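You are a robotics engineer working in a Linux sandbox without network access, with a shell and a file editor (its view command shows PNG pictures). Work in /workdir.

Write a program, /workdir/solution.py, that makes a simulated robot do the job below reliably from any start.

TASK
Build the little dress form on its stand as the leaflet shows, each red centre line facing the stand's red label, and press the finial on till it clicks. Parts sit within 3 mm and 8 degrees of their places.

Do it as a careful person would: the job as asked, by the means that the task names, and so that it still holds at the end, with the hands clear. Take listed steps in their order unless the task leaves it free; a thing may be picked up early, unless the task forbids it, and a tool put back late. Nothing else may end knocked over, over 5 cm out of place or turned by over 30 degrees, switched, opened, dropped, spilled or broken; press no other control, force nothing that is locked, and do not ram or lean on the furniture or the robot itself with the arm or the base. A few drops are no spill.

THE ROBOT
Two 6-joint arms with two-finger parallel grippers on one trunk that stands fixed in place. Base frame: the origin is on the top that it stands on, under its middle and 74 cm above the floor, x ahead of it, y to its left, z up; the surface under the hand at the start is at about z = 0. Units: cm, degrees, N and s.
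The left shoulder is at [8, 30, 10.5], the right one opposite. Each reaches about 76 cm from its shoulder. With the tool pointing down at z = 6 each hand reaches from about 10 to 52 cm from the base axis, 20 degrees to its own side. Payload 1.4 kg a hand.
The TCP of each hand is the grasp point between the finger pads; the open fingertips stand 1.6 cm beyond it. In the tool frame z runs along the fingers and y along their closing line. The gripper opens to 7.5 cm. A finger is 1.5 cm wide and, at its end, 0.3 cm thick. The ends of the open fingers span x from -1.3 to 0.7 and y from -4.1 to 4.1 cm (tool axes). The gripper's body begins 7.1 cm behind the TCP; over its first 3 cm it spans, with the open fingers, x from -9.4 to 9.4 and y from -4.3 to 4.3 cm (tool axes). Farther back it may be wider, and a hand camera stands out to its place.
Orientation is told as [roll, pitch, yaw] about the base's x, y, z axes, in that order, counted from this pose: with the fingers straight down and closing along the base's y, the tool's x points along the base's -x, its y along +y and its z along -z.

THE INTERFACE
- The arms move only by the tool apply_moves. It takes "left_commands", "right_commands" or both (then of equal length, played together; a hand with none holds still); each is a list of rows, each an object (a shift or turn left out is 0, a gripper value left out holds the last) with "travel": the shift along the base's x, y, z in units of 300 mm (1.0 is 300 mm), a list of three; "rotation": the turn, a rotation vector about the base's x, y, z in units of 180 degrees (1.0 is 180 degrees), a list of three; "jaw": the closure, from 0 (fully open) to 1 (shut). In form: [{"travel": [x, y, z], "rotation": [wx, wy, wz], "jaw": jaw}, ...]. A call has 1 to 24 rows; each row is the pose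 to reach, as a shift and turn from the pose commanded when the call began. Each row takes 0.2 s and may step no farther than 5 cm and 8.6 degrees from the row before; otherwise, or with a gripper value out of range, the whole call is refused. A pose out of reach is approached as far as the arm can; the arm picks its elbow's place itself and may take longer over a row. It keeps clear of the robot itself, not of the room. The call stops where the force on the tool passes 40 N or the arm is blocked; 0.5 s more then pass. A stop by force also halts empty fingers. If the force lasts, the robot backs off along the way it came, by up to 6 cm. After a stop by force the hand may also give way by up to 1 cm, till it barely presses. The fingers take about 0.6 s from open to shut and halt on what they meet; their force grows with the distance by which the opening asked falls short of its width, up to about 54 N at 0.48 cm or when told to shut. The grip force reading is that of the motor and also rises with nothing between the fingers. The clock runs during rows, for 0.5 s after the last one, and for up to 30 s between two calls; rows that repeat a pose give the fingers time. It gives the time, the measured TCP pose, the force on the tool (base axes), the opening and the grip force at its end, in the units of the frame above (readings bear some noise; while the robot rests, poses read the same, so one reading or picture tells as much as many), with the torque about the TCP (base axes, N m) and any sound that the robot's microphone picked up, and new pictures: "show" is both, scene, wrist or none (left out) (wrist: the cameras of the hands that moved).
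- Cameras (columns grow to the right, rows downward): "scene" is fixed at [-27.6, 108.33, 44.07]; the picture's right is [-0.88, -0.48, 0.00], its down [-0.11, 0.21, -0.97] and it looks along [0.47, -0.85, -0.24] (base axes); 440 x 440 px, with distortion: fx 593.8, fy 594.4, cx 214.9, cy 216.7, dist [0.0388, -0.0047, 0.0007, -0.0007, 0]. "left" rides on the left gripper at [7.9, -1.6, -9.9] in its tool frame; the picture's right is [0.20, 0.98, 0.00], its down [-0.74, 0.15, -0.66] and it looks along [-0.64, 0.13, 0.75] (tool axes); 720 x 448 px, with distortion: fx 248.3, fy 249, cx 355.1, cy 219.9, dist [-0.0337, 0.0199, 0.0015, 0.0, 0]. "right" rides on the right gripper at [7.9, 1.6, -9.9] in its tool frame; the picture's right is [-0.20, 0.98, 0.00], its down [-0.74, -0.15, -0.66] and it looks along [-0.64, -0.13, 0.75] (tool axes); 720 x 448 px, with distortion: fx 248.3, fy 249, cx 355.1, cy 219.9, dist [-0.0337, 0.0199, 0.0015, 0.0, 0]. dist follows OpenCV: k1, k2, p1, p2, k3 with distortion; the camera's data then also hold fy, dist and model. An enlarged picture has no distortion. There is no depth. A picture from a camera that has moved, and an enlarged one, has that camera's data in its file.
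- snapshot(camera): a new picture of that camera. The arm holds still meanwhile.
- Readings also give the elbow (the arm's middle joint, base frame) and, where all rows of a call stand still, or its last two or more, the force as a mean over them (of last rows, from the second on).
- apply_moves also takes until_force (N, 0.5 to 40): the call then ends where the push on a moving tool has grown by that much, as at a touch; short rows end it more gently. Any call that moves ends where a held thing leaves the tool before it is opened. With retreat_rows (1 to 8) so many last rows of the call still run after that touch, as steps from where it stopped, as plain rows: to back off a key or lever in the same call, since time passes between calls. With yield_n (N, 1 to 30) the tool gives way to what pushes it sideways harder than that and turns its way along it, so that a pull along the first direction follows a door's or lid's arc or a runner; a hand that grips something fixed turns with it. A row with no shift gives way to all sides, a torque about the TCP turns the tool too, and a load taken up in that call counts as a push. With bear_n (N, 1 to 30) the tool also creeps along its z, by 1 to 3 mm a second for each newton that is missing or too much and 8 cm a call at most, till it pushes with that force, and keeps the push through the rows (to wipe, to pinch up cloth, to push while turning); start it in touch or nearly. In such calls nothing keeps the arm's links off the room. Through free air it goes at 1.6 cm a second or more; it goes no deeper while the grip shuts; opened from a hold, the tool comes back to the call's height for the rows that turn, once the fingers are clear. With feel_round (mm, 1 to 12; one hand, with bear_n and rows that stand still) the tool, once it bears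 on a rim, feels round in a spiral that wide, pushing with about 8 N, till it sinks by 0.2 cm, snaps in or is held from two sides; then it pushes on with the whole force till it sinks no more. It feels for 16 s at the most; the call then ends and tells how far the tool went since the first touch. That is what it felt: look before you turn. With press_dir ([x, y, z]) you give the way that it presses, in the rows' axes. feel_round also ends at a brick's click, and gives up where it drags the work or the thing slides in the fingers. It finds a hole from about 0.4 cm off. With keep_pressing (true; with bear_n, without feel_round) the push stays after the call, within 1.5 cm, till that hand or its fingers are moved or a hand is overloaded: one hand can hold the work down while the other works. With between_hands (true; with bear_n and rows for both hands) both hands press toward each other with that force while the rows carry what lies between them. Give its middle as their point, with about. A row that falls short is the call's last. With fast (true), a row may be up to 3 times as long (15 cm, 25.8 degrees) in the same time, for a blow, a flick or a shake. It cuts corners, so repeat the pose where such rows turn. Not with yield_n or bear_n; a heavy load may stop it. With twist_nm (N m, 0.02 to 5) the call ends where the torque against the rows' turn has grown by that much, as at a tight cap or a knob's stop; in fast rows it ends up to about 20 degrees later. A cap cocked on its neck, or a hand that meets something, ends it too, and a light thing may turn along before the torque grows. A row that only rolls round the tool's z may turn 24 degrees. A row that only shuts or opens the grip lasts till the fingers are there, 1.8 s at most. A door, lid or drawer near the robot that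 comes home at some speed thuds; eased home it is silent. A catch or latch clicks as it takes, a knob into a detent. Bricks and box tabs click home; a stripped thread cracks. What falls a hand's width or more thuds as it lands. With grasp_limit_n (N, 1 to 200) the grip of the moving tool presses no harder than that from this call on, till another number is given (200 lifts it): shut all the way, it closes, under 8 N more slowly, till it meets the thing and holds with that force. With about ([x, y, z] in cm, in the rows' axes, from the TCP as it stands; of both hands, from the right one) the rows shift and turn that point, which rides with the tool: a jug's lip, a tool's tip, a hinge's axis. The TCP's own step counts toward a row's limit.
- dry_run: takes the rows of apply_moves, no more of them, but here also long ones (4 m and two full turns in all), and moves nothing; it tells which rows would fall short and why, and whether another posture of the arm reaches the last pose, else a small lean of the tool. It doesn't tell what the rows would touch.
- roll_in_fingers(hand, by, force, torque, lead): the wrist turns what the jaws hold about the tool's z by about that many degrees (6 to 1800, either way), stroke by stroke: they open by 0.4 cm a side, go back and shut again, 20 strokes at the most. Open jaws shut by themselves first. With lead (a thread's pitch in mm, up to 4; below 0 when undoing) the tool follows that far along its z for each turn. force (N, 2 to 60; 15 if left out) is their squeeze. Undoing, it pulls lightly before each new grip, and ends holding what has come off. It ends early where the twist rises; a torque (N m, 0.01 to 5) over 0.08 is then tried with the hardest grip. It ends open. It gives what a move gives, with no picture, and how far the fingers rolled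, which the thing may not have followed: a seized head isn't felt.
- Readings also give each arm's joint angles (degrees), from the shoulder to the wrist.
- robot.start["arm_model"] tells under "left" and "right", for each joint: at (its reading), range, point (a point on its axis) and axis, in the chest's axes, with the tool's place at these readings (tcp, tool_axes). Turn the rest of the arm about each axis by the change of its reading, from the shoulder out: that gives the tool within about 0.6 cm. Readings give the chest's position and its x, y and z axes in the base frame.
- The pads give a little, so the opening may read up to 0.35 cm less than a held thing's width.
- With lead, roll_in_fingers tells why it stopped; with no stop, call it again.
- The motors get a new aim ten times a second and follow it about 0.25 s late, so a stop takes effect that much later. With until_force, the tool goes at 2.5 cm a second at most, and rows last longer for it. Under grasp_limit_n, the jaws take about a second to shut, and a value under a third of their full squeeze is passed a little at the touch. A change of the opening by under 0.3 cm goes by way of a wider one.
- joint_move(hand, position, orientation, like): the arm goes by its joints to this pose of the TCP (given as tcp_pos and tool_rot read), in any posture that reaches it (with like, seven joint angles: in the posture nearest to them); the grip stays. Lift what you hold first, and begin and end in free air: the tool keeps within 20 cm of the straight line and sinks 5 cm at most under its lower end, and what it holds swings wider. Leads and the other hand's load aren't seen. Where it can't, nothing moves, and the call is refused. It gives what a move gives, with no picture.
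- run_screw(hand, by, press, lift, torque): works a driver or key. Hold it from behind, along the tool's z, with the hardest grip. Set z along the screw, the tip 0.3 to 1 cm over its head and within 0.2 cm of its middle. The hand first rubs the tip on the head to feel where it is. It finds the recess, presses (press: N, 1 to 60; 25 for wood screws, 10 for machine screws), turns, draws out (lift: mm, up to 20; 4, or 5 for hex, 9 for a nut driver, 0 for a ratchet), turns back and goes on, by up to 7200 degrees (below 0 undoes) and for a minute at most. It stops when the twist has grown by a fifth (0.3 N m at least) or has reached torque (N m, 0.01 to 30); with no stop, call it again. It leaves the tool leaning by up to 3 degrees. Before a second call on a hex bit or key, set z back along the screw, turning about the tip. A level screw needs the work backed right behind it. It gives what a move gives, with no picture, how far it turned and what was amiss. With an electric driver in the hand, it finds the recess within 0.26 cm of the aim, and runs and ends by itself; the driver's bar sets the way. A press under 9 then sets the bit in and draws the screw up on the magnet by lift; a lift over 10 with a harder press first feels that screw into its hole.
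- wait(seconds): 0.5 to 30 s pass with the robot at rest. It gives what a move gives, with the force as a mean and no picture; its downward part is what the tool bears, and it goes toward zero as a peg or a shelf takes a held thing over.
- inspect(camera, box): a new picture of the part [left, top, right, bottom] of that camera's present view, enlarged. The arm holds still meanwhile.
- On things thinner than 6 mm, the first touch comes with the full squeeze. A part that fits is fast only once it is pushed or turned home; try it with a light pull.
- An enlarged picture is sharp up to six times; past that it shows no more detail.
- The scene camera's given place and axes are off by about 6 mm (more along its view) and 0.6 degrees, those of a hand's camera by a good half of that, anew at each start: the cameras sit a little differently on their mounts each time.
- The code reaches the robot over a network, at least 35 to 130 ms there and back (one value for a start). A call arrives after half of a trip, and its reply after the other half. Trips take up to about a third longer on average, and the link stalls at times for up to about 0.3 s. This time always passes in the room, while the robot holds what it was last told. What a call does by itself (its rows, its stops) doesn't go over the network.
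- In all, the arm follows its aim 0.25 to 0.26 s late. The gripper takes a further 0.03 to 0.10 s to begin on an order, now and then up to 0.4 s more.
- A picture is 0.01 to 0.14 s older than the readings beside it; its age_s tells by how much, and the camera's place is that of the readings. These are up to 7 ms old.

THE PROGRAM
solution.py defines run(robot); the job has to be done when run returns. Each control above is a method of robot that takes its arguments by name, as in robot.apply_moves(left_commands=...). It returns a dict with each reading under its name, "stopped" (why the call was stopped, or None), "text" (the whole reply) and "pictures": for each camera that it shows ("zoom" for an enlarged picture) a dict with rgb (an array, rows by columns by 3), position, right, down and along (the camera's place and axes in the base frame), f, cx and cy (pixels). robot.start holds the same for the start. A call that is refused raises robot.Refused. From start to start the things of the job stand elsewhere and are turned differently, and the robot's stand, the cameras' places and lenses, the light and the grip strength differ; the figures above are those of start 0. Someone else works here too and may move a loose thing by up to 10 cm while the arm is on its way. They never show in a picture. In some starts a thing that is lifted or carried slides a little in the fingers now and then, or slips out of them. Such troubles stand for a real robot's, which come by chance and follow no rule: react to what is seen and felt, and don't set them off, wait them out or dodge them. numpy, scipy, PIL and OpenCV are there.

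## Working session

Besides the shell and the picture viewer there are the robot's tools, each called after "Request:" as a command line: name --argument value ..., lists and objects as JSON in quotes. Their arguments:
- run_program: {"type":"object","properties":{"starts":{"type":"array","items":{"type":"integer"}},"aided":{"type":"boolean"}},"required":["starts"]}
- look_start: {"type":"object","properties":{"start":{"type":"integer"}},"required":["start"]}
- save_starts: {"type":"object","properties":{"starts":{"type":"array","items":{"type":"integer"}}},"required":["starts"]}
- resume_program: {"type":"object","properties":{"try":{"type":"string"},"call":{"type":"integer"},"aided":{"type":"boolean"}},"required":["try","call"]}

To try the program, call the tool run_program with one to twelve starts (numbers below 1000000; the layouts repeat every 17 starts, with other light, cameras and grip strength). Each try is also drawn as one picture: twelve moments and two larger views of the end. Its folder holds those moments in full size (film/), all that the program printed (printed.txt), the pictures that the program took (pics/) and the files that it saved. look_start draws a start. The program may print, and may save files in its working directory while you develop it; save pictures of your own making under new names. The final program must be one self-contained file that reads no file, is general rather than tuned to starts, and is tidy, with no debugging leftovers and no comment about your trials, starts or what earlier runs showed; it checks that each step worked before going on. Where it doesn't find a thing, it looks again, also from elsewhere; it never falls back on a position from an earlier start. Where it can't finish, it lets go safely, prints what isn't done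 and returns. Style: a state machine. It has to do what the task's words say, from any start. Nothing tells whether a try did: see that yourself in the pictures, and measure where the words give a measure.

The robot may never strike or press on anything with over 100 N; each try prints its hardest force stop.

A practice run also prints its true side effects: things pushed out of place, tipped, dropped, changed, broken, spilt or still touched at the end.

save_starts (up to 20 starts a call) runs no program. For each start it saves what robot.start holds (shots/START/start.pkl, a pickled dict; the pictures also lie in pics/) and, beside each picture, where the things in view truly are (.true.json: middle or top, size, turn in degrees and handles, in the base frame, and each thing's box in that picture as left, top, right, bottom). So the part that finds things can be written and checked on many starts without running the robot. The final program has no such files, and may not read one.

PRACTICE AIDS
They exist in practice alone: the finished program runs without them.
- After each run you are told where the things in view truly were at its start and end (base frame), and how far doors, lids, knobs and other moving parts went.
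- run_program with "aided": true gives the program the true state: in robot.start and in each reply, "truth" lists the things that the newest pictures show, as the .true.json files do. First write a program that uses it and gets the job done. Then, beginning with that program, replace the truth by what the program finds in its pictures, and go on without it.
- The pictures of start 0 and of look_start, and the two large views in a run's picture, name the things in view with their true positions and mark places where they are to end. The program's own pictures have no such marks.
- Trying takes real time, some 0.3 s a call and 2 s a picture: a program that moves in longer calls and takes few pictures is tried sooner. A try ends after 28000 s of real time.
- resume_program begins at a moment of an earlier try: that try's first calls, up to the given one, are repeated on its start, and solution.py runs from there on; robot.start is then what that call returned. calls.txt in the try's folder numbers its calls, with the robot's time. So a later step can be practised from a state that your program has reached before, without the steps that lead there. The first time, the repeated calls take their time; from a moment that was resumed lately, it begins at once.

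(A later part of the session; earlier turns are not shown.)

Request:
run_program --starts '[42,53,55,58,66,67]' --aided true

```text
start 42: the program ran to its end; ended at 954 s after 663 calls; force stops 0; side effects: none; picture: runs/026_start42/film.png
truly, at the start (base frame, cm): square form pole middle [45.6, 16.0, 5.4], turned -90.0 degrees; skirt cage middle [13.9, -2.1, 1.8], turned 121.0 degrees; hip section middle [47.3, -31.9, 3.9], turned -67.0 degrees; waist section middle [1.9, 16.7, 2.2], turned 14.0 degrees; bust section middle [27.6, 21.1, 4.8], turned -137.0 degrees; neck section middle [40.9, 8.1, 2.5], turned -23.0 degrees; form arm middle [51.8, -17.9, 4.2], turned -68.0 degrees; form arm middle [35.0, 36.2, 4.2], turned 37.0 degrees; wooden finial middle [51.4, -9.9, 2.1], turned 96.0 degrees; blue project board middle [35.6, 3.0, 1.4], turned -90.0 degrees; small form stand middle [31.6, 3.0, 2.6], turned -90.0 degrees; dress form leaflet middle [65.4, 3.0, 13.3], turned -90.0 degrees
truly, at the end (base frame, cm): square form pole middle [31.6, 3.0, 6.8], turned -90.0 degrees; skirt cage middle [31.6, 3.0, 8.1], turned 90.0 degrees; hip section middle [31.8, 3.0, 13.0], turned -89.0 degrees; waist section middle [31.6, 3.0, 17.4], turned -89.0 degrees; bust section middle [31.2, 2.9, 22.6], turned -88.0 degrees; neck section middle [31.6, 2.9, 27.5], turned -88.0 degrees; form arm middle [31.8, -2.9, 21.3], turned -88.0 degrees; form arm middle [31.3, 8.8, 21.3], turned 92.0 degrees
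 96 tilt 0 (own yaw -7)
   at [ 0.03 -0.04  0.01] [0.5 0.5 0.5]
   gap 2.11 2.2291788428271935
== PRESENT finial call 618 clock 887.5 real 1588 cpu 160
      refit 0.97 #627 finial [31.54  2.97 31.93] yaw 17.3 lean 0.9 TRUE d[-0.03 -0.02 -0.06] yaw 120 tilt 1 (own yaw 17)
   sight [0.47 3.27 0.71] base 0.60 [ 1.  -0.3  0.1]
   slid 0.30 0.6
== LINE_UP finial call 627 clock 902.6 real 1615 cpu 162
   settle [-0.03  0.05  1.  ] [ 0.2  0.3 -0.4]
   settle [-0.   -0.09  0.93] [-1.1 -0.7 -2.5]
   settle [-0.   -0.03  0.99] [ 0.9 -0.3 -0.3]
      refit 0.97 #635 finial [31.05  2.84 29.62] yaw 17.4 lean 0.6 TRUE d[ 0.08 -0.03 -0.07] yaw 120 tilt 1 (own yaw 18)
   sight [0.1  0.97 0.25] base 0.66 [ 0.6  0.2 -0.6]
   slid 0.07 0.2
== ENTER finial call 636 clock 910.4 real 1628 cpu 163
   push 0.27 [-0.07  0.02  0.35] [2.1 2.6 3. ]
      refit 0.97 #640 finial [31.16  2.71 28.99] yaw 17.2 lean 0.3 TRUE d[ 0.1  -0.06 -0.  ] yaw 120 tilt 1 (own yaw 17)
   sight [0.03 0.34 0.24] base 0.69 [0.  0.6 0.7]
== PRESS finial call 640 clock 913.3 real 1637 cpu 163
   push 0.22 [0.03 0.04 0.32] [0.3 0.3 0.8]
   push 0.05 [ 0.03 -0.03  0.24] [0.2 0.8 1.2]
   push -0.20 [0.01 0.14 0.17] [0.9 0.3 2.5]
   push -0.20 [0.1  0.11 0.13] [-0.4 -1.3  0.7]
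   push -0.20 [0.02 0.16 0.11] [1.2 1.  3.1]
   [646] extra {'heard': 'snap'}
   push -0.20 [-0.02  0.06  0.  ] [-1.2 -2.1 -0.2]
== RELEASE finial call 646 clock 921.7 real 1656 cpu 163
   eased [ 0.02 -0.05  0.02] [-1.6 -0.3  0.8]
== CHECK finial call 650 clock 926.5 real 1664 cpu 163
      refit 0.89 #652 finial [31.15  2.74 28.74] yaw -88.3 lean 0.2 TRUE d[ 0.   -0.03 -0.05] yaw 120 tilt 0 (own yaw -88)
   check finial [0.02 0.1  0.58] finial [31.15  2.74 28.74] yaw -88.3 lean 0.2 TRUE d[ 0.   -0.03 -0.05] yaw 120 tilt 0 (own yaw -88)
== CHOOSE finial call 652 clock 926.5 real 1667 cpu 163
== AUDIT finial call 652 clock 926.5 real 1667 cpu 163
      refit 0.85 #657 arm [31.35 -3.   17.66] yaw -87.8 lean 4.9 TRUE d[-0.01  0.05 -0.03] yaw -88 tilt 5 (own yaw -88)
   check first arm [0.01 0.09 4.68] arm [31.35 -3.   17.66] yaw -87.8 lean 4.9 TRUE d[-0.01  0.05 -0.03] yaw -88 tilt 5 (own yaw -88)
      refit 0.61 #662 arm [30.9   8.77 17.7 ] yaw 88.8 lean 4.5 TRUE d[0.01 0.05 0.01] yaw 92 tilt 5 (own yaw 89)
   check second arm [0.11 0.09 5.81] arm [30.9   8.77 17.7 ] yaw 88.8 lean 4.5 TRUE d[0.01 0.05 0.01] yaw 92 tilt 5 (own yaw 89)
== WITHDRAW finial call 662 clock 947.8 real 1697 cpu 167
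The form is built and the finial has clicked.

start 53: the program ran to its end; ended at 884 s after 622 calls; force stops 0; side effects: none; picture: runs/026_start53/film.png
truly, at the start (base frame, cm): square form pole middle [45.6, 21.0, 5.4], turned -90.0 degrees; skirt cage middle [48.2, 13.8, 2.1], turned -98.0 degrees; hip section middle [47.1, -24.3, 4.0], turned 159.0 degrees; waist section middle [44.9, 39.6, 2.8], turned -89.0 degrees; bust section middle [19.9, 35.7, 4.8], turned 70.0 degrees; neck section middle [24.1, -18.8, 2.5], turned -120.0 degrees; form arm middle [47.2, 2.0, 4.2], turned -167.0 degrees; form arm middle [52.0, 30.0, 4.2], turned -52.0 degrees; neck plate middle [32.3, -24.0, 1.0], turned -48.0 degrees; wooden finial middle [40.7, 9.8, 2.1], turned -11.0 degrees; blue project board middle [35.6, 8.0, 1.4], turned -90.0 degrees; small form stand middle [31.6, 8.0, 2.6], turned -90.0 degrees
truly, at the end (base frame, cm): square form pole middle [31.6, 8.0, 6.8], turned -90.0 degrees; skirt cage middle [31.7, 8.0, 8.1], turned -90.0 degrees; hip section middle [31.8, 8.0, 13.0], turned -90.0 degrees; waist section middle [31.7, 8.0, 17.4], turned -90.0 degrees; bust section middle [31.3, 8.0, 22.6], turned -91.0 degrees; neck section middle [31.7, 8.0, 27.5], turned -92.0 degrees; form arm middle [31.6, 2.2, 21.3], turned -91.0 degrees; form arm middle [31.8, 13.9, 21.3], turned 89.0 degrees; wooden finial middle [31.7, 8.0, 30.3], turned 136.0 degrees
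0.03  0.01] yaw 168 tilt 0 (own yaw -180)
   at [ 0.02 -0.05 -0.05] [-0.5  1.   0.9]
   gap 2.11 2.3078157578531058
== PRESENT finial call 577 clock 821.7 real 1506 cpu 138
      refit 0.79 #587 finial [32.03  8.69 31.46] yaw 147.4 lean 2.1 TRUE d[ 0.04  0.06 -0.03] yaw 136 tilt 2 (own yaw 148)
   sight [0.23 2.75 1.77] base 0.56 [ 0.1 -0.8 -1.7]
   slid 0.10 1.6
== LINE_UP finial call 587 clock 837.1 real 1534 cpu 140
   settle [-0.05  0.04  0.97] [ 0.6 -0.7  0.4]
   settle [-0.07 -0.06  0.99] [-1.3  1.3 -3. ]
   settle [0.02 0.09 1.02] [-1.6  0.7 -2.4]
      refit 0.74 #595 finial [31.85  8.65 29.72] yaw 147.4 lean 0.8 TRUE d[ 0.08  0.04 -0.07] yaw 136 tilt 0 (own yaw 148)
   sight [0.03 1.01 0.52] base 0.61 [-0.7 -0.6  0.6]
   slid 0.07 0.7
== ENTER finial call 595 clock 843.4 real 1544 cpu 140
   push 0.27 [ 0.07 -0.11  0.39] [ 0.6 -1.5  1. ]
      refit 0.70 #599 finial [31.98  8.56 29.09] yaw 147.5 lean 0.7 TRUE d[ 0.11  0.16 -0.  ] yaw 136 tilt 0 (own yaw 148)
   sight [0.06 0.38 0.45] base 0.59 [0.1 0.  1. ]
== PRESS finial call 599 clock 846.8 real 1552 cpu 141
   push 0.22 [-0.02 -0.06  0.16] [ 0.6 -1.   2. ]
   push 0.05 [0.19 0.05 0.15] [ 0.9 -1.1  1.8]
   push -0.20 [ 0.1  -0.03  0.12] [-0.4  0.   2.4]
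   push -0.20 [0.03 0.   0.11] [ 1.1 -0.5  3.3]
   [604] extra {'heard': 'snap'}
   push -0.20 [ 0.06 -0.13  0.  ] [-0.8  1.5 -1.2]
== RELEASE finial call 604 clock 853.3 real 1565 cpu 141
   eased [ 0.05 -0.07  0.01] [-0.7  0.4 -0.1]
== CHECK finial call 608 clock 858.0 real 1572 cpu 141
      refit 0.84 #610 finial [31.91  8.6  28.75] yaw -92.1 lean 0.4 TRUE d[ 0.06  0.11 -0.04] yaw 136 tilt 0 (own yaw -92)
   check finial [0.   0.04 0.61] finial [31.91  8.6  28.75] yaw -92.1 lean 0.4 TRUE d[ 0.06  0.11 -0.04] yaw 136 tilt 0 (own yaw -92)
== CHOOSE finial call 610 clock 858.0 real 1575 cpu 141
== AUDIT finial call 610 clock 858.0 real 1575 cpu 141
      refit 0.89 #615 arm [31.71  2.71 17.67] yaw -91.4 lean 4.6 TRUE d[-0.    0.05 -0.01] yaw -91 tilt 5 (own yaw -91)
   check first arm [0.04 0.08 4.66] arm [31.71  2.71 17.67] yaw -91.4 lean 4.6 TRUE d[-0.    0.05 -0.01] yaw -91 tilt 5 (own yaw -91)
      refit 0.64 #621 arm [32.03 14.42 17.64] yaw 86.9 lean 4.2 TRUE d[ 0.12 -0.05 -0.05] yaw 89 tilt 5 (own yaw 87)
   check second arm [0.16 0.04 4.65] arm [32.03 14.42 17.64] yaw 86.9 lean 4.2 TRUE d[ 0.12 -0.05 -0.05] yaw 89 tilt 5 (own yaw 87)
== WITHDRAW finial call 621 clock 879.0 real 1605 cpu 145
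The form is built and the finial has clicked.

start 55: the program ran to its end; ended at 814 s after 570 calls; force stops 0; side effects: none; picture: runs/026_start55/film.png
truly, at the start (base frame, cm): square form pole middle [45.6, 21.0, 5.4], turned -90.0 degrees; hip section middle [35.8, -23.4, 4.0], turned 70.0 degrees; waist section middle [15.9, 15.1, 2.7], turned 109.0 degrees; bust section middle [49.7, 34.2, 4.8], turned 84.0 degrees; form arm middle [51.1, 1.6, 4.2], turned -147.0 degrees; form arm middle [30.6, 46.2, 3.6], turned -136.0 degrees; neck plate middle [21.4, -15.7, 1.0], turned -117.0 degrees; wooden finial middle [47.5, -5.4, 2.1], turned 36.0 degrees; blue project board middle [35.6, 8.0, 1.4], turned -90.0 degrees; small form stand middle [31.6, 8.0, 2.6], turned -90.0 degrees; dress form leaflet middle [65.4, 8.0, 13.3], turned -90.0 degrees
truly, at the end (base frame, cm): square form pole middle [31.6, 8.0, 6.8], turned 180.0 degrees; skirt cage middle [31.6, 8.0, 8.1], turned 90.0 degrees; hip section middle [31.8, 8.0, 13.0], turned -90.0 degrees; waist section middle [31.6, 8.0, 17.4], turned -90.0 degrees; bust section middle [31.2, 8.0, 22.6], turned -90.0 degrees; neck section middle [31.6, 8.0, 27.5], turned -90.0 degrees; form arm middle [31.6, 2.1, 21.3], turned -90.0 degrees; form arm middle [31.5, 13.9, 21.3], turned 90.0 degrees; neck plate middle [31.6, 8.1, 28.4], turned -86.0 degrees; wooden finial middle [31.6, 8.0, 30.3], turned 60.0 degrees
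-0.1 ] [ 0.8 -0.2  0. ]
   gap 2.11 2.2291788428271935
== PRESENT finial call 523 clock 746.4 real 1344 cpu 104
      refit 0.96 #532 finial [31.86  8.15 32.03] yaw 30.9 lean 0.6 TRUE d[-0.02  0.07  0.04] yaw 60 tilt 1 (own yaw 31)
   sight [0.43 3.28 0.54] base 0.61 [-1.2  0.6  0.6]
   slid 0.16 0.6
== LINE_UP finial call 532 clock 760.8 real 1369 cpu 107
   settle [-0.06  0.08  1.03] [ 0.6 -0.2  0.6]
   settle [ 0.03 -0.05  1.03] [0.4 0.2 1.2]
   settle [ 0.   -0.02  1.03] [0.6 0.7 0.5]
      refit 0.96 #540 finial [31.41  8.21 29.73] yaw 30.9 lean 0.4 TRUE d[0.04 0.02 0.04] yaw 60 tilt 0 (own yaw 31)
   sight [0.09 0.97 0.29] base 0.62 [0.8 1.3 0.3]
   slid 0.05 0.2
== ENTER finial call 541 clock 768.0 real 1380 cpu 107
   push 0.27 [0.04 0.2  0.17] [1.6 1.7 1.3]
      refit 0.88 #545 finial [31.52  8.34 28.92] yaw 31.0 lean 0.4 TRUE d[ 0.06 -0.04  0.03] yaw 60 tilt 0 (own yaw 31)
   sight [0.05 0.17 0.37] base 0.60 [0.6 0.6 1.4]
== PRESS finial call 545 clock 771.2 real 1389 cpu 108
   push 0.22 [-0.07 -0.01  0.2 ] [0.4 1.2 2.5]
   push 0.05 [-0.02 -0.06  0.16] [-0.9 -0.5 -1.2]
   push -0.20 [0.07 0.06 0.1 ] [-0.6  0.4  1.6]
   push -0.20 [ 0.01 -0.01  0.1 ] [-0.4  0.2  0.5]
   push -0.20 [-0.04  0.12  0.12] [1.4 1.8 3. ]
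   push -0.20 [ 0.06 -0.    0.07] [-0.7  0.2  1.7]
   [552] extra {'heard': 'snap'}
   push -0.20 [-0.02  0.08 -0.02] [-0.4  0.7  2.9]
== RELEASE finial call 552 clock 779.8 real 1407 cpu 108
   eased [-0.04  0.03 -0.01] [-0.5  0.3  2.7]
== CHECK finial call 556 clock 785.0 real 1415 cpu 108
      refit 0.83 #558 finial [31.5   8.22 28.83] yaw -89.3 lean 0.1 TRUE d[0.04 0.05 0.04] yaw 60 tilt 0 (own yaw -89)
   check finial [0.02 0.1  0.2 ] finial [31.5   8.22 28.83] yaw -89.3 lean 0.1 TRUE d[0.04 0.05 0.04] yaw 60 tilt 0 (own yaw -89)
== CHOOSE finial call 558 clock 785.0 real 1418 cpu 108
== AUDIT finial call 558 clock 785.0 real 1418 cpu 108
      refit 0.89 #563 arm [31.48  2.37 17.7 ] yaw -89.5 lean 5.0 TRUE d[-0.04  0.12  0.01] yaw -90 tilt 5 (own yaw -90)
   check first arm [0.04 0.08 5.06] arm [31.48  2.37 17.7 ] yaw -89.5 lean 5.0 TRUE d[-0.04  0.12  0.01] yaw -90 tilt 5 (own yaw -90)
      refit 0.76 #569 arm [31.36 14.14 17.7 ] yaw 86.5 lean 4.3 TRUE d[0.03 0.01 0.01] yaw 90 tilt 5 (own yaw 86)
   check second arm [0.12 0.09 5.95] arm [31.36 14.14 17.7 ] yaw 86.5 lean 4.3 TRUE d[0.03 0.01 0.01] yaw 90 tilt 5 (own yaw 86)
== WITHDRAW finial call 569 clock 808.9 real 1451 cpu 111
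The form is built and the finial has clicked.

start 58: the program ran to its end; ended at 1076 s after 719 calls; force stops 0; side effects: none; picture: runs/026_start58/film.png
truly, at the start (base frame, cm): square form pole middle [45.6, 16.0, 5.4], turned -90.0 degrees; skirt cage middle [23.5, 39.4, 1.8], turned -162.0 degrees; hip section middle [41.2, -19.6, 4.0], turned -93.0 degrees; waist section middle [6.8, 16.1, 2.2], turned -145.0 degrees; bust section middle [35.4, 19.1, 4.8], turned -165.0 degrees; neck section middle [39.3, 9.1, 2.5], turned -96.0 degrees; form arm middle [26.5, -13.8, 4.2], turned -170.0 degrees; form arm middle [22.0, 24.7, 4.2], turned -25.0 degrees; neck plate middle [20.3, -6.1, 1.0], turned 83.0 degrees; wooden finial middle [22.1, 5.8, 2.1], turned -173.0 degrees; blue project board middle [35.6, 3.0, 1.4], turned -90.0 degrees; small form stand middle [31.6, 3.0, 2.6], turned -90.0 degrees; dress form leaflet middle [65.4, 3.0, 13.3], turned -90.0 degrees
truly, at the end (base frame, cm): skirt cage middle [31.6, 3.0, 8.1], turned 90.0 degrees; hip section middle [31.8, 3.0, 13.0], turned -90.0 degrees; waist section middle [31.6, 3.0, 17.4], turned -90.0 degrees; bust section middle [31.2, 2.9, 22.6], turned -90.0 degrees; neck section middle [31.7, 2.9, 27.5], turned -91.0 degrees; form arm middle [31.6, -2.9, 21.3], turned -90.0 degrees; form arm middle [31.7, 8.8, 21.3], turned 90.0 degrees; neck plate middle [31.7, 2.9, 28.4], turned 38.0 degrees; wooden finial middle [31.6, 2.9, 30.3], turned 172.0 degrees
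] yaw 147 tilt 0 (own yaw -40)
   at [-0.03 -0.11  0.06] [ 0.7  1.3 -0.5]
   gap 2.13 2.229178842827194
== PRESENT finial call 674 clock 1007.4 real 1749 cpu 156
      refit 0.87 #683 finial [31.53  2.78 31.79] yaw -15.2 lean 0.9 TRUE d[0.07 0.03 0.  ] yaw 172 tilt 1 (own yaw -16)
   sight [0.29 3.08 1.11] base 0.71 [0.5 0.2 0.4]
   slid 0.25 1.0
== LINE_UP finial call 683 clock 1022.2 real 1771 cpu 159
   settle [0.02 0.11 1.04] [-0.8  0.5 -0.6]
   settle [-0.05  0.02  1.04] [-0.4  0.  -0.3]
   settle [-0.04  0.04  1.05] [-0.3 -0.3  0.8]
      refit 0.91 #691 finial [31.67  2.61 29.76] yaw -15.0 lean 0.8 TRUE d[-0.01  0.03 -0.03] yaw 172 tilt 1 (own yaw -15)
   sight [0.13 1.05 0.38] base 0.64 [-0.8  1.2  0.1]
   slid 0.04 0.4
== ENTER finial call 692 clock 1030.5 real 1783 cpu 159
   push 0.27 [ 0.06 -0.14  0.21] [ 0.5 -0.2  1.9]
      refit 0.88 #696 finial [31.68  2.39 28.91] yaw -15.3 lean 0.5 TRUE d[-0.    0.02  0.02] yaw 172 tilt 1 (own yaw -16)
   sight [0.05 0.21 0.16] base 0.64 [ 1.4 -0.3  2.1]
== PRESS finial call 696 clock 1033.6 real 1792 cpu 160
   push 0.22 [-0.02 -0.02  0.24] [ 0.3  0.  -0.1]
   push 0.05 [-0.05  0.03  0.23] [ 0.8 -0.5  0.3]
   push -0.20 [ 0.12 -0.09  0.14] [-0.1 -0.7  2.5]
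   push -0.20 [ 0.07 -0.11  0.12] [-0.4  0.   3.5]
   [701] extra {'heard': 'snap'}
   push -0.20 [ 0.02 -0.01  0.02] [-0.8  1.   1. ]
== RELEASE finial call 701 clock 1040.2 real 1805 cpu 160
   eased [-0.06  0.04  0.04] [-0.3  1.3 -0.2]
== CHECK finial call 705 clock 1045.2 real 1810 cpu 160
      refit 0.82 #707 finial [31.61  2.51 28.79] yaw -89.8 lean 0.1 TRUE d[ 0.04  0.04 -0.  ] yaw 172 tilt 0 (own yaw -90)
   check finial [0.01 0.1  0.4 ] finial [31.61  2.51 28.79] yaw -89.8 lean 0.1 TRUE d[ 0.04  0.04 -0.  ] yaw 172 tilt 0 (own yaw -90)
== CHOOSE finial call 707 clock 1045.2 real 1813 cpu 160
== AUDIT finial call 707 clock 1045.2 real 1813 cpu 160
      refit 0.90 #713 arm [31.5  -3.35 17.7 ] yaw -87.8 lean 4.7 TRUE d[-0.12  0.02  0.02] yaw -90 tilt 5 (own yaw -88)
   check first arm [0.06 0.08 5.41] arm [31.5  -3.35 17.7 ] yaw -87.8 lean 4.7 TRUE d[-0.12  0.02  0.02] yaw -90 tilt 5 (own yaw -88)
      refit 0.56 #718 arm [31.66  8.44 17.71] yaw 91.8 lean 5.3 TRUE d[-0.04  0.07  0.02] yaw 90 tilt 5 (own yaw 91)
   check second arm [0.04 0.11 5.59] arm [31.66  8.44 17.71] yaw 91.8 lean 5.3 TRUE d[-0.04  0.07  0.02] yaw 90 tilt 5 (own yaw 91)
== WITHDRAW finial call 718 clock 1069.5 real 1844 cpu 164
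The form is built and the finial has clicked.

start 66: the program ran to its end; ended at 929 s after 654 calls; force stops 0; side effects: none; picture: runs/026_start66/film.png
truly, at the start (base frame, cm): square form pole middle [45.6, 11.0, 5.4], turned -90.0 degrees; skirt cage middle [19.2, 10.0, 2.1], turned -38.0 degrees; hip section middle [45.1, -1.9, 4.0], turned -87.0 degrees; waist section middle [47.2, 29.3, 2.8], turned -167.0 degrees; bust section middle [36.2, 10.0, 4.8], turned -23.0 degrees; neck section middle [36.6, -21.2, 2.5], turned 15.0 degrees; form arm middle [10.7, -13.9, 3.6], turned 68.0 degrees; neck plate middle [37.2, -13.6, 1.0], turned -46.0 degrees; wooden finial middle [49.3, 9.2, 2.1], turned 91.0 degrees; blue project board middle [35.6, -2.0, 1.4], turned -90.0 degrees; small form stand middle [31.6, -2.0, 2.6], turned -90.0 degrees; dress form leaflet middle [65.4, -2.0, 13.3], turned -90.0 degrees
truly, at the end (base frame, cm): square form pole middle [31.6, -2.0, 6.8], turned -180.0 degrees; skirt cage middle [31.6, -2.0, 8.1], turned -90.0 degrees; hip section middle [31.8, -2.0, 13.0], turned -90.0 degrees; waist section middle [31.6, -2.0, 17.4], turned -90.0 degrees; bust section middle [31.2, -2.1, 22.6], turned -90.0 degrees; neck section middle [31.6, -2.1, 27.5], turned -89.0 degrees; form arm middle [31.6, 3.8, 21.3], turned 90.0 degrees; form arm middle [31.5, -7.9, 21.3], turned -90.0 degrees; neck plate middle [31.6, -2.0, 28.4], turned -8.0 degrees; wooden finial middle [31.6, -2.1, 30.3], turned 69.0 degrees
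 [49.41  9.18  0.6 ] yaw -7.1 lean 0.0 TRUE d[0.03 0.01 0.01] yaw 91 tilt 0 (own yaw -7)
   at [ 0.14 -0.04  0.02] [ 1.4 -0.8  1. ]
   gap 2.11 2.229178842827194
== PRESENT finial call 610 clock 865.5 real 1532 cpu 140
      refit 0.87 #619 finial [31.86 -1.97 32.  ] yaw -29.4 lean 0.9 TRUE d[-0.02  0.05  0.01] yaw 69 tilt 1 (own yaw -29)
   sight [0.24 3.32 0.88] base 0.65 [-0.4  0.4 -0.4]
   slid 0.05 1.7
== LINE_UP finial call 619 clock 879.8 real 1557 cpu 142
   settle [-0.08 -0.03  1.04] [ 0.7 -0.6  1.4]
   settle [-0.01  0.01  1.03] [ 0.5 -1.3  1.3]
      refit 0.87 #626 finial [31.54 -2.04 29.64] yaw -29.3 lean 0.2 TRUE d[-0.05  0.1  -0.05] yaw 69 tilt 1 (own yaw -29)
   sight [0.15 0.97 0.11] base 0.70 [ 0.9 -0.6  1.4]
   slid 0.11 0.3
== ENTER finial call 627 clock 886.3 real 1568 cpu 143
   push 0.27 [-0.08 -0.07  0.26] [ 0.4 -1.8  3.2]
      refit 0.85 #631 finial [31.71 -1.93 28.92] yaw -29.1 lean 0.4 TRUE d[ 0.01  0.11 -0.07] yaw 69 tilt 1 (own yaw -29)
   sight [0.04 0.26 0.13] base 0.72 [-0.5 -0.5  1.7]
== PRESS finial call 631 clock 889.2 real 1577 cpu 143
   push 0.22 [ 0.03 -0.    0.25] [ 0.2 -1.3  1.3]
   push 0.05 [ 0.04 -0.05  0.21] [0.2 0.4 0.5]
   push -0.20 [ 0.11 -0.06  0.16] [ 1.1 -1.8  2.6]
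   push -0.20 [-0.07  0.02  0.11] [-0.2  0.6  0.4]
   [636] extra {'heard': 'snap'}
   push -0.20 [-0.03  0.03  0.04] [0.6 0.5 1.8]
== RELEASE finial call 636 clock 895.5 real 1591 cpu 143
   eased [-0.05  0.02  0.05] [-0.3  0.2  1.5]
== CHECK finial call 640 clock 900.3 real 1598 cpu 143
      refit 0.88 #642 finial [31.69 -1.95 28.76] yaw -89.0 lean 0.1 TRUE d[ 0.    0.19 -0.03] yaw 69 tilt 0 (own yaw -89)
   check finial [0.01 0.11 0.37] finial [31.69 -1.95 28.76] yaw -89.0 lean 0.1 TRUE d[ 0.    0.19 -0.03] yaw 69 tilt 0 (own yaw -89)
== CHOOSE finial call 642 clock 900.3 real 1601 cpu 144
== AUDIT finial call 642 clock 900.3 real 1601 cpu 144
      refit 0.88 #648 arm [31.58 -7.97 17.68] yaw -90.1 lean 4.4 TRUE d[ 0.03  0.03 -0.01] yaw -90 tilt 5 (own yaw -90)
   check first arm [0.09 0.07 4.5 ] arm [31.58 -7.97 17.68] yaw -90.1 lean 4.4 TRUE d[ 0.03  0.03 -0.01] yaw -90 tilt 5 (own yaw -90)
      refit 0.83 #653 arm [31.78  3.81 17.65] yaw 87.3 lean 4.6 TRUE d[ 0.08  0.02 -0.03] yaw 90 tilt 5 (own yaw 87)
   check second arm [0.1  0.08 5.3 ] arm [31.78  3.81 17.65] yaw 87.3 lean 4.6 TRUE d[ 0.08  0.02 -0.03] yaw 90 tilt 5 (own yaw 87)
== WITHDRAW finial call 653 clock 923.0 real 1634 cpu 147
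The form is built and the finial has clicked.

start 67: the program ran to its end; ended at 925 s after 652 calls; force stops 0; side effects: none; picture: runs/026_start67/film.png
truly, at the start (base frame, cm): square form pole middle [45.6, 21.0, 5.4], turned -90.0 degrees; skirt cage middle [13.7, 12.9, 1.8], turned 11.0 degrees; hip section middle [28.5, -8.0, 4.0], turned -53.0 degrees; waist section middle [37.6, 38.2, 2.8], turned -3.0 degrees; bust section middle [43.0, 29.9, 4.8], turned -161.0 degrees; neck section middle [35.2, -17.8, 2.5], turned 137.0 degrees; form arm middle [22.3, -23.8, 4.2], turned -35.0 degrees; form arm middle [37.1, 21.5, 4.2], turned -71.0 degrees; neck plate middle [42.2, -2.4, 1.0], turned 88.0 degrees; wooden finial middle [17.9, -8.4, 2.1], turned -30.0 degrees; blue project board middle [35.6, 8.0, 1.4], turned -90.0 degrees; small form stand middle [31.6, 8.0, 2.6], turned -90.0 degrees; dress form leaflet middle [65.4, 8.0, 13.3], turned -90.0 degrees
truly, at the end (base frame, cm): square form pole middle [31.6, 8.0, 6.8], turned 180.0 degrees; skirt cage middle [31.6, 8.0, 8.1], turned 91.0 degrees; hip section middle [31.8, 8.0, 13.0], turned -90.0 degrees; waist section middle [31.6, 8.0, 17.4], turned -90.0 degrees; bust section middle [31.3, 8.0, 22.6], turned -90.0 degrees; neck section middle [31.7, 8.0, 27.5], turned -91.0 degrees; form arm middle [31.6, 2.1, 21.3], turned -90.0 degrees; form arm middle [31.7, 13.9, 21.3], turned 90.0 degrees; neck plate middle [31.7, 8.0, 28.4], turned 125.0 degrees; wooden finial middle [31.7, 8.0, 30.3], turned -9.0 degrees
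2 cpu 117
      round finial 0.98
      refit 0.95 #602 finial [17.58 -8.07  0.62] yaw -7.0 lean 0.2 TRUE d[ 0.03 -0.    0.03] yaw -30 tilt 0 (own yaw -6)
   at [ 0.03  0.05 -0.15] [-0.1  0.1 -0.3]
   gap 2.1 2.229178842827194
== PRESENT finial call 610 clock 865.1 real 1529 cpu 118
      refit 0.85 #619 finial [31.51  8.14 31.77] yaw 13.4 lean 1.5 TRUE d[ 0.   -0.01 -0.02] yaw -10 tilt 1 (own yaw 14)
   sight [0.15 3.04 1.76] base 0.70 [-0.9 -0.9 -0.9]
   slid 0.14 1.6
== LINE_UP finial call 619 clock 880.0 real 1553 cpu 121
   settle [-0.02  0.    1.12] [ 1.5 -1.1  2.8]
      refit 0.85 #625 finial [31.46  8.36 29.81] yaw 13.5 lean 0.8 TRUE d[0.05 0.05 0.02] yaw -9 tilt 1 (own yaw 14)
   sight [0.1  1.09 0.84] base 0.66 [0.1 0.  1.8]
   slid 0.04 0.6
== ENTER finial call 626 clock 886.4 real 1564 cpu 121
   push 0.27 [0.01 0.11 0.49] [0.5 0.3 0.5]
   push 0.27 [-0.02 -0.04  0.26] [-1.2  0.8  0. ]
      refit 0.85 #631 finial [31.4   8.24 29.  ] yaw 13.5 lean 0.3 TRUE d[-0.03  0.05  0.01] yaw -9 tilt 1 (own yaw 14)
   sight [0.02 0.3  0.02] base 0.66 [ 0.2 -0.1  0.7]
== PRESS finial call 631 clock 890.2 real 1574 cpu 122
   push 0.22 [ 0.05 -0.06  0.24] [ 0.2 -0.1  1.3]
   push 0.05 [ 0.1  -0.06  0.22] [-0.2  0.1  0.9]
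   push -0.20 [ 0.11 -0.14  0.19] [1.7 0.1 2.3]
   [635] extra {'heard': 'snap'}
   push -0.20 [ 0.06 -0.02  0.06] [-0.8  0.2  2.4]
== RELEASE finial call 635 clock 895.2 real 1585 cpu 122
   eased [ 0.06 -0.02  0.06] [0.8 0.3 1.2]
== CHECK finial call 639 clock 899.7 real 1592 cpu 122
      refit 0.79 #641 finial [31.44  8.24 28.8 ] yaw -91.2 lean 0.4 TRUE d[-0.07  0.04  0.01] yaw -9 tilt 0 (own yaw -91)
   check finial [0.01 0.09 0.59] finial [31.44  8.24 28.8 ] yaw -91.2 lean 0.4 TRUE d[-0.07  0.04  0.01] yaw -9 tilt 0 (own yaw -91)
== CHOOSE finial call 641 clock 899.7 real 1594 cpu 122
== AUDIT finial call 641 clock 899.7 real 1594 cpu 122
      refit 0.81 #646 arm [31.37  2.36 17.67] yaw -91.2 lean 4.5 TRUE d[ 0.04  0.11 -0.01] yaw -90 tilt 5 (own yaw -91)
   check first arm [0.06 0.08 4.26] arm [31.37  2.36 17.67] yaw -91.2 lean 4.5 TRUE d[ 0.04  0.11 -0.01] yaw -90 tilt 5 (own yaw -91)
      refit 0.77 #651 arm [31.52 14.13 17.72] yaw 85.8 lean 4.5 TRUE d[-0.07 -0.01  0.04] yaw 90 tilt 5 (own yaw 86)
   check second arm [0.13 0.09 5.94] arm [31.52 14.13 17.72] yaw 85.8 lean 4.5 TRUE d[-0.07 -0.01  0.04] yaw 90 tilt 5 (own yaw 86)
== WITHDRAW finial call 651 clock 920.5 real 1624 cpu 125
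The form is built and the finial has clicked.
```

```bash
cd /workdir; for r in runs/026_*; do echo "--- $r"; grep -E "plan |TROUBLE|stopped|SEARCH|no viewpoint|Not done|built|Traceback|Error|== (RECOVER)" $r/printed.txt | cut -c1-130; done; sed -n '5p;15p;30p;45p;55p' /tmp/mon.txt
```

```text
--- runs/026_start42
   plan neck -inf left grip yaw -45 tilt 20 w 2.7 stage [46.24 32.82  0.6 ] yaw -40.0 lean 0.0
   plan pole 4 left grip yaw -90 tilt 15 w 0.9 FINAL [31.17  2.91  2.08] yaw 90.5 lean 0.6
   plan cage 4 left grip yaw 180 tilt 15 w 5.4 FINAL [31.21  2.94  6.6 ] yaw 91.6 lean 0.2
   plan hip 4 right grip yaw 90 tilt 35 w 2.4 FINAL [31.17  2.87  9.57] yaw -89.5 lean 0.4
== SEARCH hip call 170 clock 280.2 real 542 cpu 82
   plan hip 4 right grip yaw 90 tilt 35 w 2.4 FINAL [31.17  2.87  9.57] yaw -89.5 lean 0.4
   plan waist 4 left grip yaw -90 tilt 10 w 2.4 stage [26.24 32.88  0.6 ] yaw 40.0 lean 0.0
   plan waist 99 left grip yaw 0 tilt 30 w 1.1 FINAL [31.22  2.78 15.2 ] yaw -90.0 lean 0.1
   plan bust 4 right grip yaw 180 tilt 50 w 0.9 FINAL [31.22  2.88 18.37] yaw -90.3 lean 0.1
TROUBLE Trouble('the fingers missed the bust')
== RECOVER bust call 330 clock 498.4 real 911 cpu 105
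   plan bust 4 left grip yaw 90 tilt 55 w 1.3 FINAL [31.22  2.88 18.37] yaw -90.3 lean 0.1
   plan first arm 4 right grip yaw 180 tilt 35 w 2.7 FINAL [31.12 -3.52 17.67] yaw -90.2 lean 0.3
   plan first arm 4 right grip yaw 155 tilt 35 w 2.4 FINAL [31.12 -3.52 17.67] yaw -90.2 lean 0.3
   plan second arm 4 left grip yaw 0 tilt 0 w 2.7 stage [26.24 32.88  0.6 ] yaw 120.0 lean 0.0
   plan second arm 99 left grip yaw 180 tilt 45 w 2.7 FINAL [31.18  8.96 17.83] yaw 89.9 lean 1.2
   plan neck 4 left grip yaw 45 tilt 40 w 2.6 FINAL [31.14  2.85 25.56] yaw -87.8 lean 0.6
   plan plate 4 right grip yaw 45 tilt 45 w 3.0 FINAL [31.24  2.91 27.9 ] yaw 2.3 lean 0.0
   plan finial 4 right grip yaw 30 tilt 50 w 2.2 FINAL [31.21  2.83 28.68] yaw 17.0 lean 0.2
The form is built and the finial has clicked.
--- runs/026_start53
   plan finial -inf left grip yaw 75 tilt 0 w 2.2 stage [36.89 28.46  0.6 ] yaw 180.0 lean 0.0
   plan pole 4 left grip yaw -90 tilt 15 w 0.9 FINAL [31.77  8.51  2.07] yaw 89.8 lean 0.8
   plan cage 4 left grip yaw 180 tilt 20 w 5.4 FINAL [31.78  8.56  6.6 ] yaw 89.2 lean 0.0
   plan hip 4 right grip yaw 180 tilt 35 w 1.2 FINAL [31.78  8.56  9.6 ] yaw -90.4 lean 0.5
   plan waist 4 left grip yaw 90 tilt 35 w 2.4 FINAL [31.89  8.47 15.14] yaw -90.2 lean 0.1
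   plan bust 4 left grip yaw 0 tilt 15 w 0.9 stage [26.86 23.53  0.6 ] yaw -80.0 lean 0.0
   plan bust 99 left grip yaw 90 tilt 50 w 1.3 FINAL [31.85  8.61 18.35] yaw -90.7 lean 0.1
   plan first arm 4 right grip yaw 180 tilt 40 w 2.7 FINAL [31.73  2.37 17.65] yaw -91.1 lean 0.3
   plan second arm 4 left grip yaw 0 tilt 20 w 2.7 stage [36.96 38.46  0.6 ] yaw 120.0 lean 0.0
   plan second arm 99 left grip yaw -167 tilt 50 w 2.6 FINAL [31.97 14.8  17.76] yaw 88.9 lean 0.6
   plan neck 4 left grip yaw 45 tilt 40 w 2.6 FINAL [31.79  8.57 25.57] yaw -91.6 lean 0.1
   plan plate 4 left grip yaw -45 tilt 45 w 3.0 FINAL [31.78  8.62 27.92] yaw 13.0 lean 0.2
   plan finial 4 left grip yaw 180 tilt 45 w 2.3 FINAL [31.84  8.65 28.71] yaw 147.6 lean 0.3
The form is built and the finial has clicked.
--- runs/026_start55
   plan pole 4 left grip yaw -90 tilt 10 w 0.9 FINAL [31.49  8.19  2.07] yaw 0.5 lean 0.2
   plan cage 4 left grip yaw 180 tilt 15 w 5.4 FINAL [31.58  8.25  6.57] yaw 90.9 lean 0.6
   plan hip 4 right grip yaw -90 tilt 10 w 2.4 stage [ 41.54 -16.79   0.6 ] yaw -160.0 lean 0.0
   plan hip 99 right grip yaw 180 tilt 35 w 1.2 FINAL [31.52  8.23  9.58] yaw -89.9 lean 0.7
   plan waist 4 left grip yaw 90 tilt 30 w 2.4 FINAL [31.56  8.15 15.17] yaw -89.9 lean 0.0
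   plan bust 4 left grip yaw 0 tilt 55 w 0.9 FINAL [31.46  8.19 18.36] yaw -90.3 lean 0.1
   plan first arm 4 right grip yaw 180 tilt 40 w 2.7 FINAL [31.45  1.82 17.67] yaw -90.0 lean 0.2
   plan second arm 4 left grip yaw -167 tilt 40 w 2.6 FINAL [31.31 14.44 17.75] yaw 91.2 lean 0.4
   plan second arm 4 left grip yaw -167 tilt 40 w 2.6 FINAL [31.31 14.44 17.75] yaw 91.2 lean 0.4
   plan neck 4 right grip yaw 150 tilt 45 w 2.6 FINAL [31.47  8.12 25.59] yaw -90.1 lean 0.4
   plan plate 4 left grip yaw -75 tilt 45 w 3.0 FINAL [31.43  8.09 27.96] yaw 30.3 lean 0.3
   plan finial 4 right grip yaw 30 tilt 50 w 2.2 FINAL [31.45  8.18 28.76] yaw 30.7 lean 0.2
The form is built and the finial has clicked.
--- runs/026_start58
   plan neck -inf left grip yaw 75 tilt 10 w 2.6 stage [46.39 32.65  0.6 ] yaw -40.0 lean 0.0
   plan finial -inf right grip yaw 75 tilt 10 w 2.2 stage [ 26.74 -27.46   0.6 ] yaw -40.0 lean 0.0
   plan pole 4 left grip yaw -90 tilt 15 w 0.9 FINAL [31.58  2.6   2.08] yaw 90.8 lean 0.3
   plan plate -inf left grip yaw 15 tilt 20 w 3.0 stage [41.42 27.62  0.6 ] yaw 0.0 lean 0.0
   plan cage 4 left grip yaw 0 tilt 15 w 5.4 FINAL [31.59  2.61  6.63] yaw -86.5 lean 0.4
   plan hip 4 right grip yaw 180 tilt 30 w 1.2 FINAL [31.64  2.64  9.59] yaw -88.7 lean 0.4
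TROUBLE Trouble('the part has left the fingers')
== RECOVER hip call 235 clock 414.9 real 718 cpu 85
   [236] extra {'stopped in row 3 (right hand)': 'the held thing left the tool; the commanded pose is now the measured one'}
   [236] stopped: stopped in row 3 (right hand): the held thing left the tool; the commanded pose is now the measured one
== SEARCH hip call 236 clock 416.1 real 719 cpu 85
   plan hip 4 right grip yaw 180 tilt 30 w 1.2 FINAL [31.64  2.64  9.59] yaw -88.7 lean 0.4
== SEARCH hip call 265 clock 458.0 real 778 cpu 88
   plan hip 4 right grip yaw 180 tilt 30 w 1.1 FINAL [31.64  2.64  9.59] yaw -88.7 lean 0.4
== SEARCH hip call 279 clock 483.0 real 819 cpu 91
   plan hip 4 right grip yaw 180 tilt 30 w 1.1 FINAL [31.64  2.64  9.59] yaw -88.7 lean 0.4
   plan waist 4 left grip yaw 0 tilt 30 w 1.1 FINAL [31.66  2.55 15.13] yaw -89.4 lean 0.1
   plan bust 4 left grip yaw 90 tilt 50 w 1.3 FINAL [31.55  2.57 18.35] yaw -90.2 lean 0.1
   plan first arm 4 right grip yaw 180 tilt 40 w 2.7 FINAL [31.64 -3.75 17.64] yaw -90.0 lean 0.3
   plan second arm 4 left grip yaw 0 tilt 10 w 2.7 stage [26.39 32.54  0.6 ] yaw 120.0 lean 0.0
   plan second arm 99 left grip yaw 180 tilt 45 w 2.7 FINAL [31.52  8.88 17.73] yaw 90.8 lean 0.4
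   plan neck 4 left grip yaw 45 tilt 40 w 2.6 FINAL [31.66  2.54 25.57] yaw -90.1 lean 0.5
   plan plate 4 left grip yaw 0 tilt 45 w 3.0 FINAL [31.6   2.57 27.93] yaw -45.4 lean 0.2
   plan finial 4 left grip yaw -30 tilt 45 w 2.2 FINAL [31.59  2.6  28.73] yaw -15.4 lean 0.4
The form is built and the finial has clicked.
--- runs/026_start66
   plan bust -inf left grip yaw 0 tilt 10 w 0.9 stage [36.67 17.96  0.6 ] yaw -20.0 lean 0.0
   plan second arm -inf left grip yaw 0 tilt 10 w 2.7 stage [21.66 22.95  0.6 ] yaw 60.0 lean 0.0
   plan plate -inf right grip yaw 15 tilt 10 w 3.0 stage [ 46.71 -32.03   0.6 ] yaw 0.0 lean 0.0
   plan pole 4 left grip yaw 0 tilt 20 w 0.9 FINAL [31.69 -2.03  2.07] yaw -90.1 lean 0.2
   plan cage 4 left grip yaw 180 tilt 20 w 5.4 FINAL [31.81 -1.92  6.59] yaw 89.9 lean 0.7
   plan hip 4 left grip yaw 0 tilt 30 w 1.1 FINAL [31.65 -2.03  9.58] yaw -89.9 lean 0.2
   plan waist 4 left grip yaw 90 tilt 40 w 2.4 FINAL [31.78 -1.96 15.19] yaw -89.9 lean 0.0
   plan bust 4 left grip yaw 0 tilt 50 w 0.9 FINAL [31.72 -2.04 18.36] yaw -89.7 lean 0.1
   plan first arm 4 right grip yaw 0 tilt 5 w 2.7 stage [ 31.71 -32.04   0.6 ] yaw -120.0 lean 0.0
   plan first arm 99 right grip yaw 180 tilt 45 w 2.7 FINAL [31.77 -8.39 17.65] yaw -90.1 lean 0.2
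   plan second arm 4 left grip yaw -167 tilt 35 w 2.6 FINAL [31.73  4.11 17.74] yaw 89.5 lean 0.8
   plan neck 4 right grip yaw 105 tilt 10 w 2.6 stage [ 41.7  -22.04   0.6 ] yaw -120.0 lean 0.0
TROUBLE Trouble('there is no way for the right arm')
== RECOVER neck call 485 clock 664.7 real 1235 cpu 115
   plan neck 99 right grip yaw 30 tilt 10 w 2.7 stage [ 46.7  -22.03   0.6 ] yaw -120.0 lean 0.0
   plan neck 99 right grip yaw 135 tilt 40 w 2.7 FINAL [31.72 -2.14 25.59] yaw -91.1 lean 0.3
   plan plate 4 right grip yaw 0 tilt 45 w 3.0 FINAL [31.71 -2.12 27.95] yaw 45.0 lean 0.4
   plan finial 4 left grip yaw -15 tilt 50 w 2.2 FINAL [31.71 -2.08 28.71] yaw -29.6 lean 0.3
The form is built and the finial has clicked.
--- runs/026_start67
   plan pole 4 left grip yaw -90 tilt 15 w 0.9 FINAL [31.43  8.23  2.05] yaw 0.0 lean 0.3
   plan cage 4 left grip yaw 0 tilt 20 w 5.4 FINAL [31.56  8.26  6.58] yaw -90.8 lean 1.1
   plan hip 4 right grip yaw 180 tilt 30 w 1.2 FINAL [31.41  8.23  9.59] yaw -89.9 lean 0.9
== SEARCH hip call 174 clock 264.4 real 461 cpu 39
   plan hip 4 right grip yaw 180 tilt 30 w 1.1 FINAL [31.41  8.23  9.59] yaw -89.9 lean 0.9
== SEARCH hip call 188 clock 286.2 real 505 cpu 43
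   plan hip 4 right grip yaw 180 tilt 30 w 1.1 FINAL [31.41  8.23  9.59] yaw -89.9 lean 0.9
   plan waist 4 left grip yaw 90 tilt 35 w 2.4 FINAL [31.49  8.21 15.12] yaw -90.7 lean 0.2
   plan bust 4 left grip yaw 90 tilt 50 w 1.3 FINAL [31.51  8.31 18.34] yaw -90.8 lean 0.1
   plan first arm 4 right grip yaw 0 tilt 10 w 2.7 stage [ 26.17 -16.76   0.6 ] yaw 140.0 lean 0.0
   plan first arm 99 right grip yaw 180 tilt 40 w 2.7 FINAL [31.35  1.96 17.66] yaw -91.0 lean 0.3
   plan second arm 4 left grip yaw 0 tilt 10 w 2.7 stage [31.71 38.19  0.6 ] yaw 120.0 lean 0.0
   plan second arm 99 left grip yaw -167 tilt 50 w 2.6 FINAL [31.39 14.48 17.76] yaw 90.1 lean 0.8
   plan neck 4 right grip yaw 180 tilt 50 w 2.6 FINAL [31.44  8.15 25.57] yaw -90.4 lean 0.4
   plan neck 4 right grip yaw 165 tilt 50 w 2.7 FINAL [31.44  8.15 25.57] yaw -90.4 lean 0.4
   plan plate 4 right grip yaw 45 tilt 10 w 3.0 stage [ 21.17 -16.71   0.6 ] yaw 0.0 lean 0.0
   plan plate 99 left grip yaw -75 tilt 45 w 3.0 FINAL [31.44  8.22 27.95] yaw 28.8 lean 0.2
   plan finial 4 left grip yaw -60 tilt 45 w 2.2 FINAL [31.46  8.31 28.74] yaw 13.6 lean 0.2
The form is built and the finial has clicked.sed: can't read /tmp/mon.txt: No such file or directory
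```

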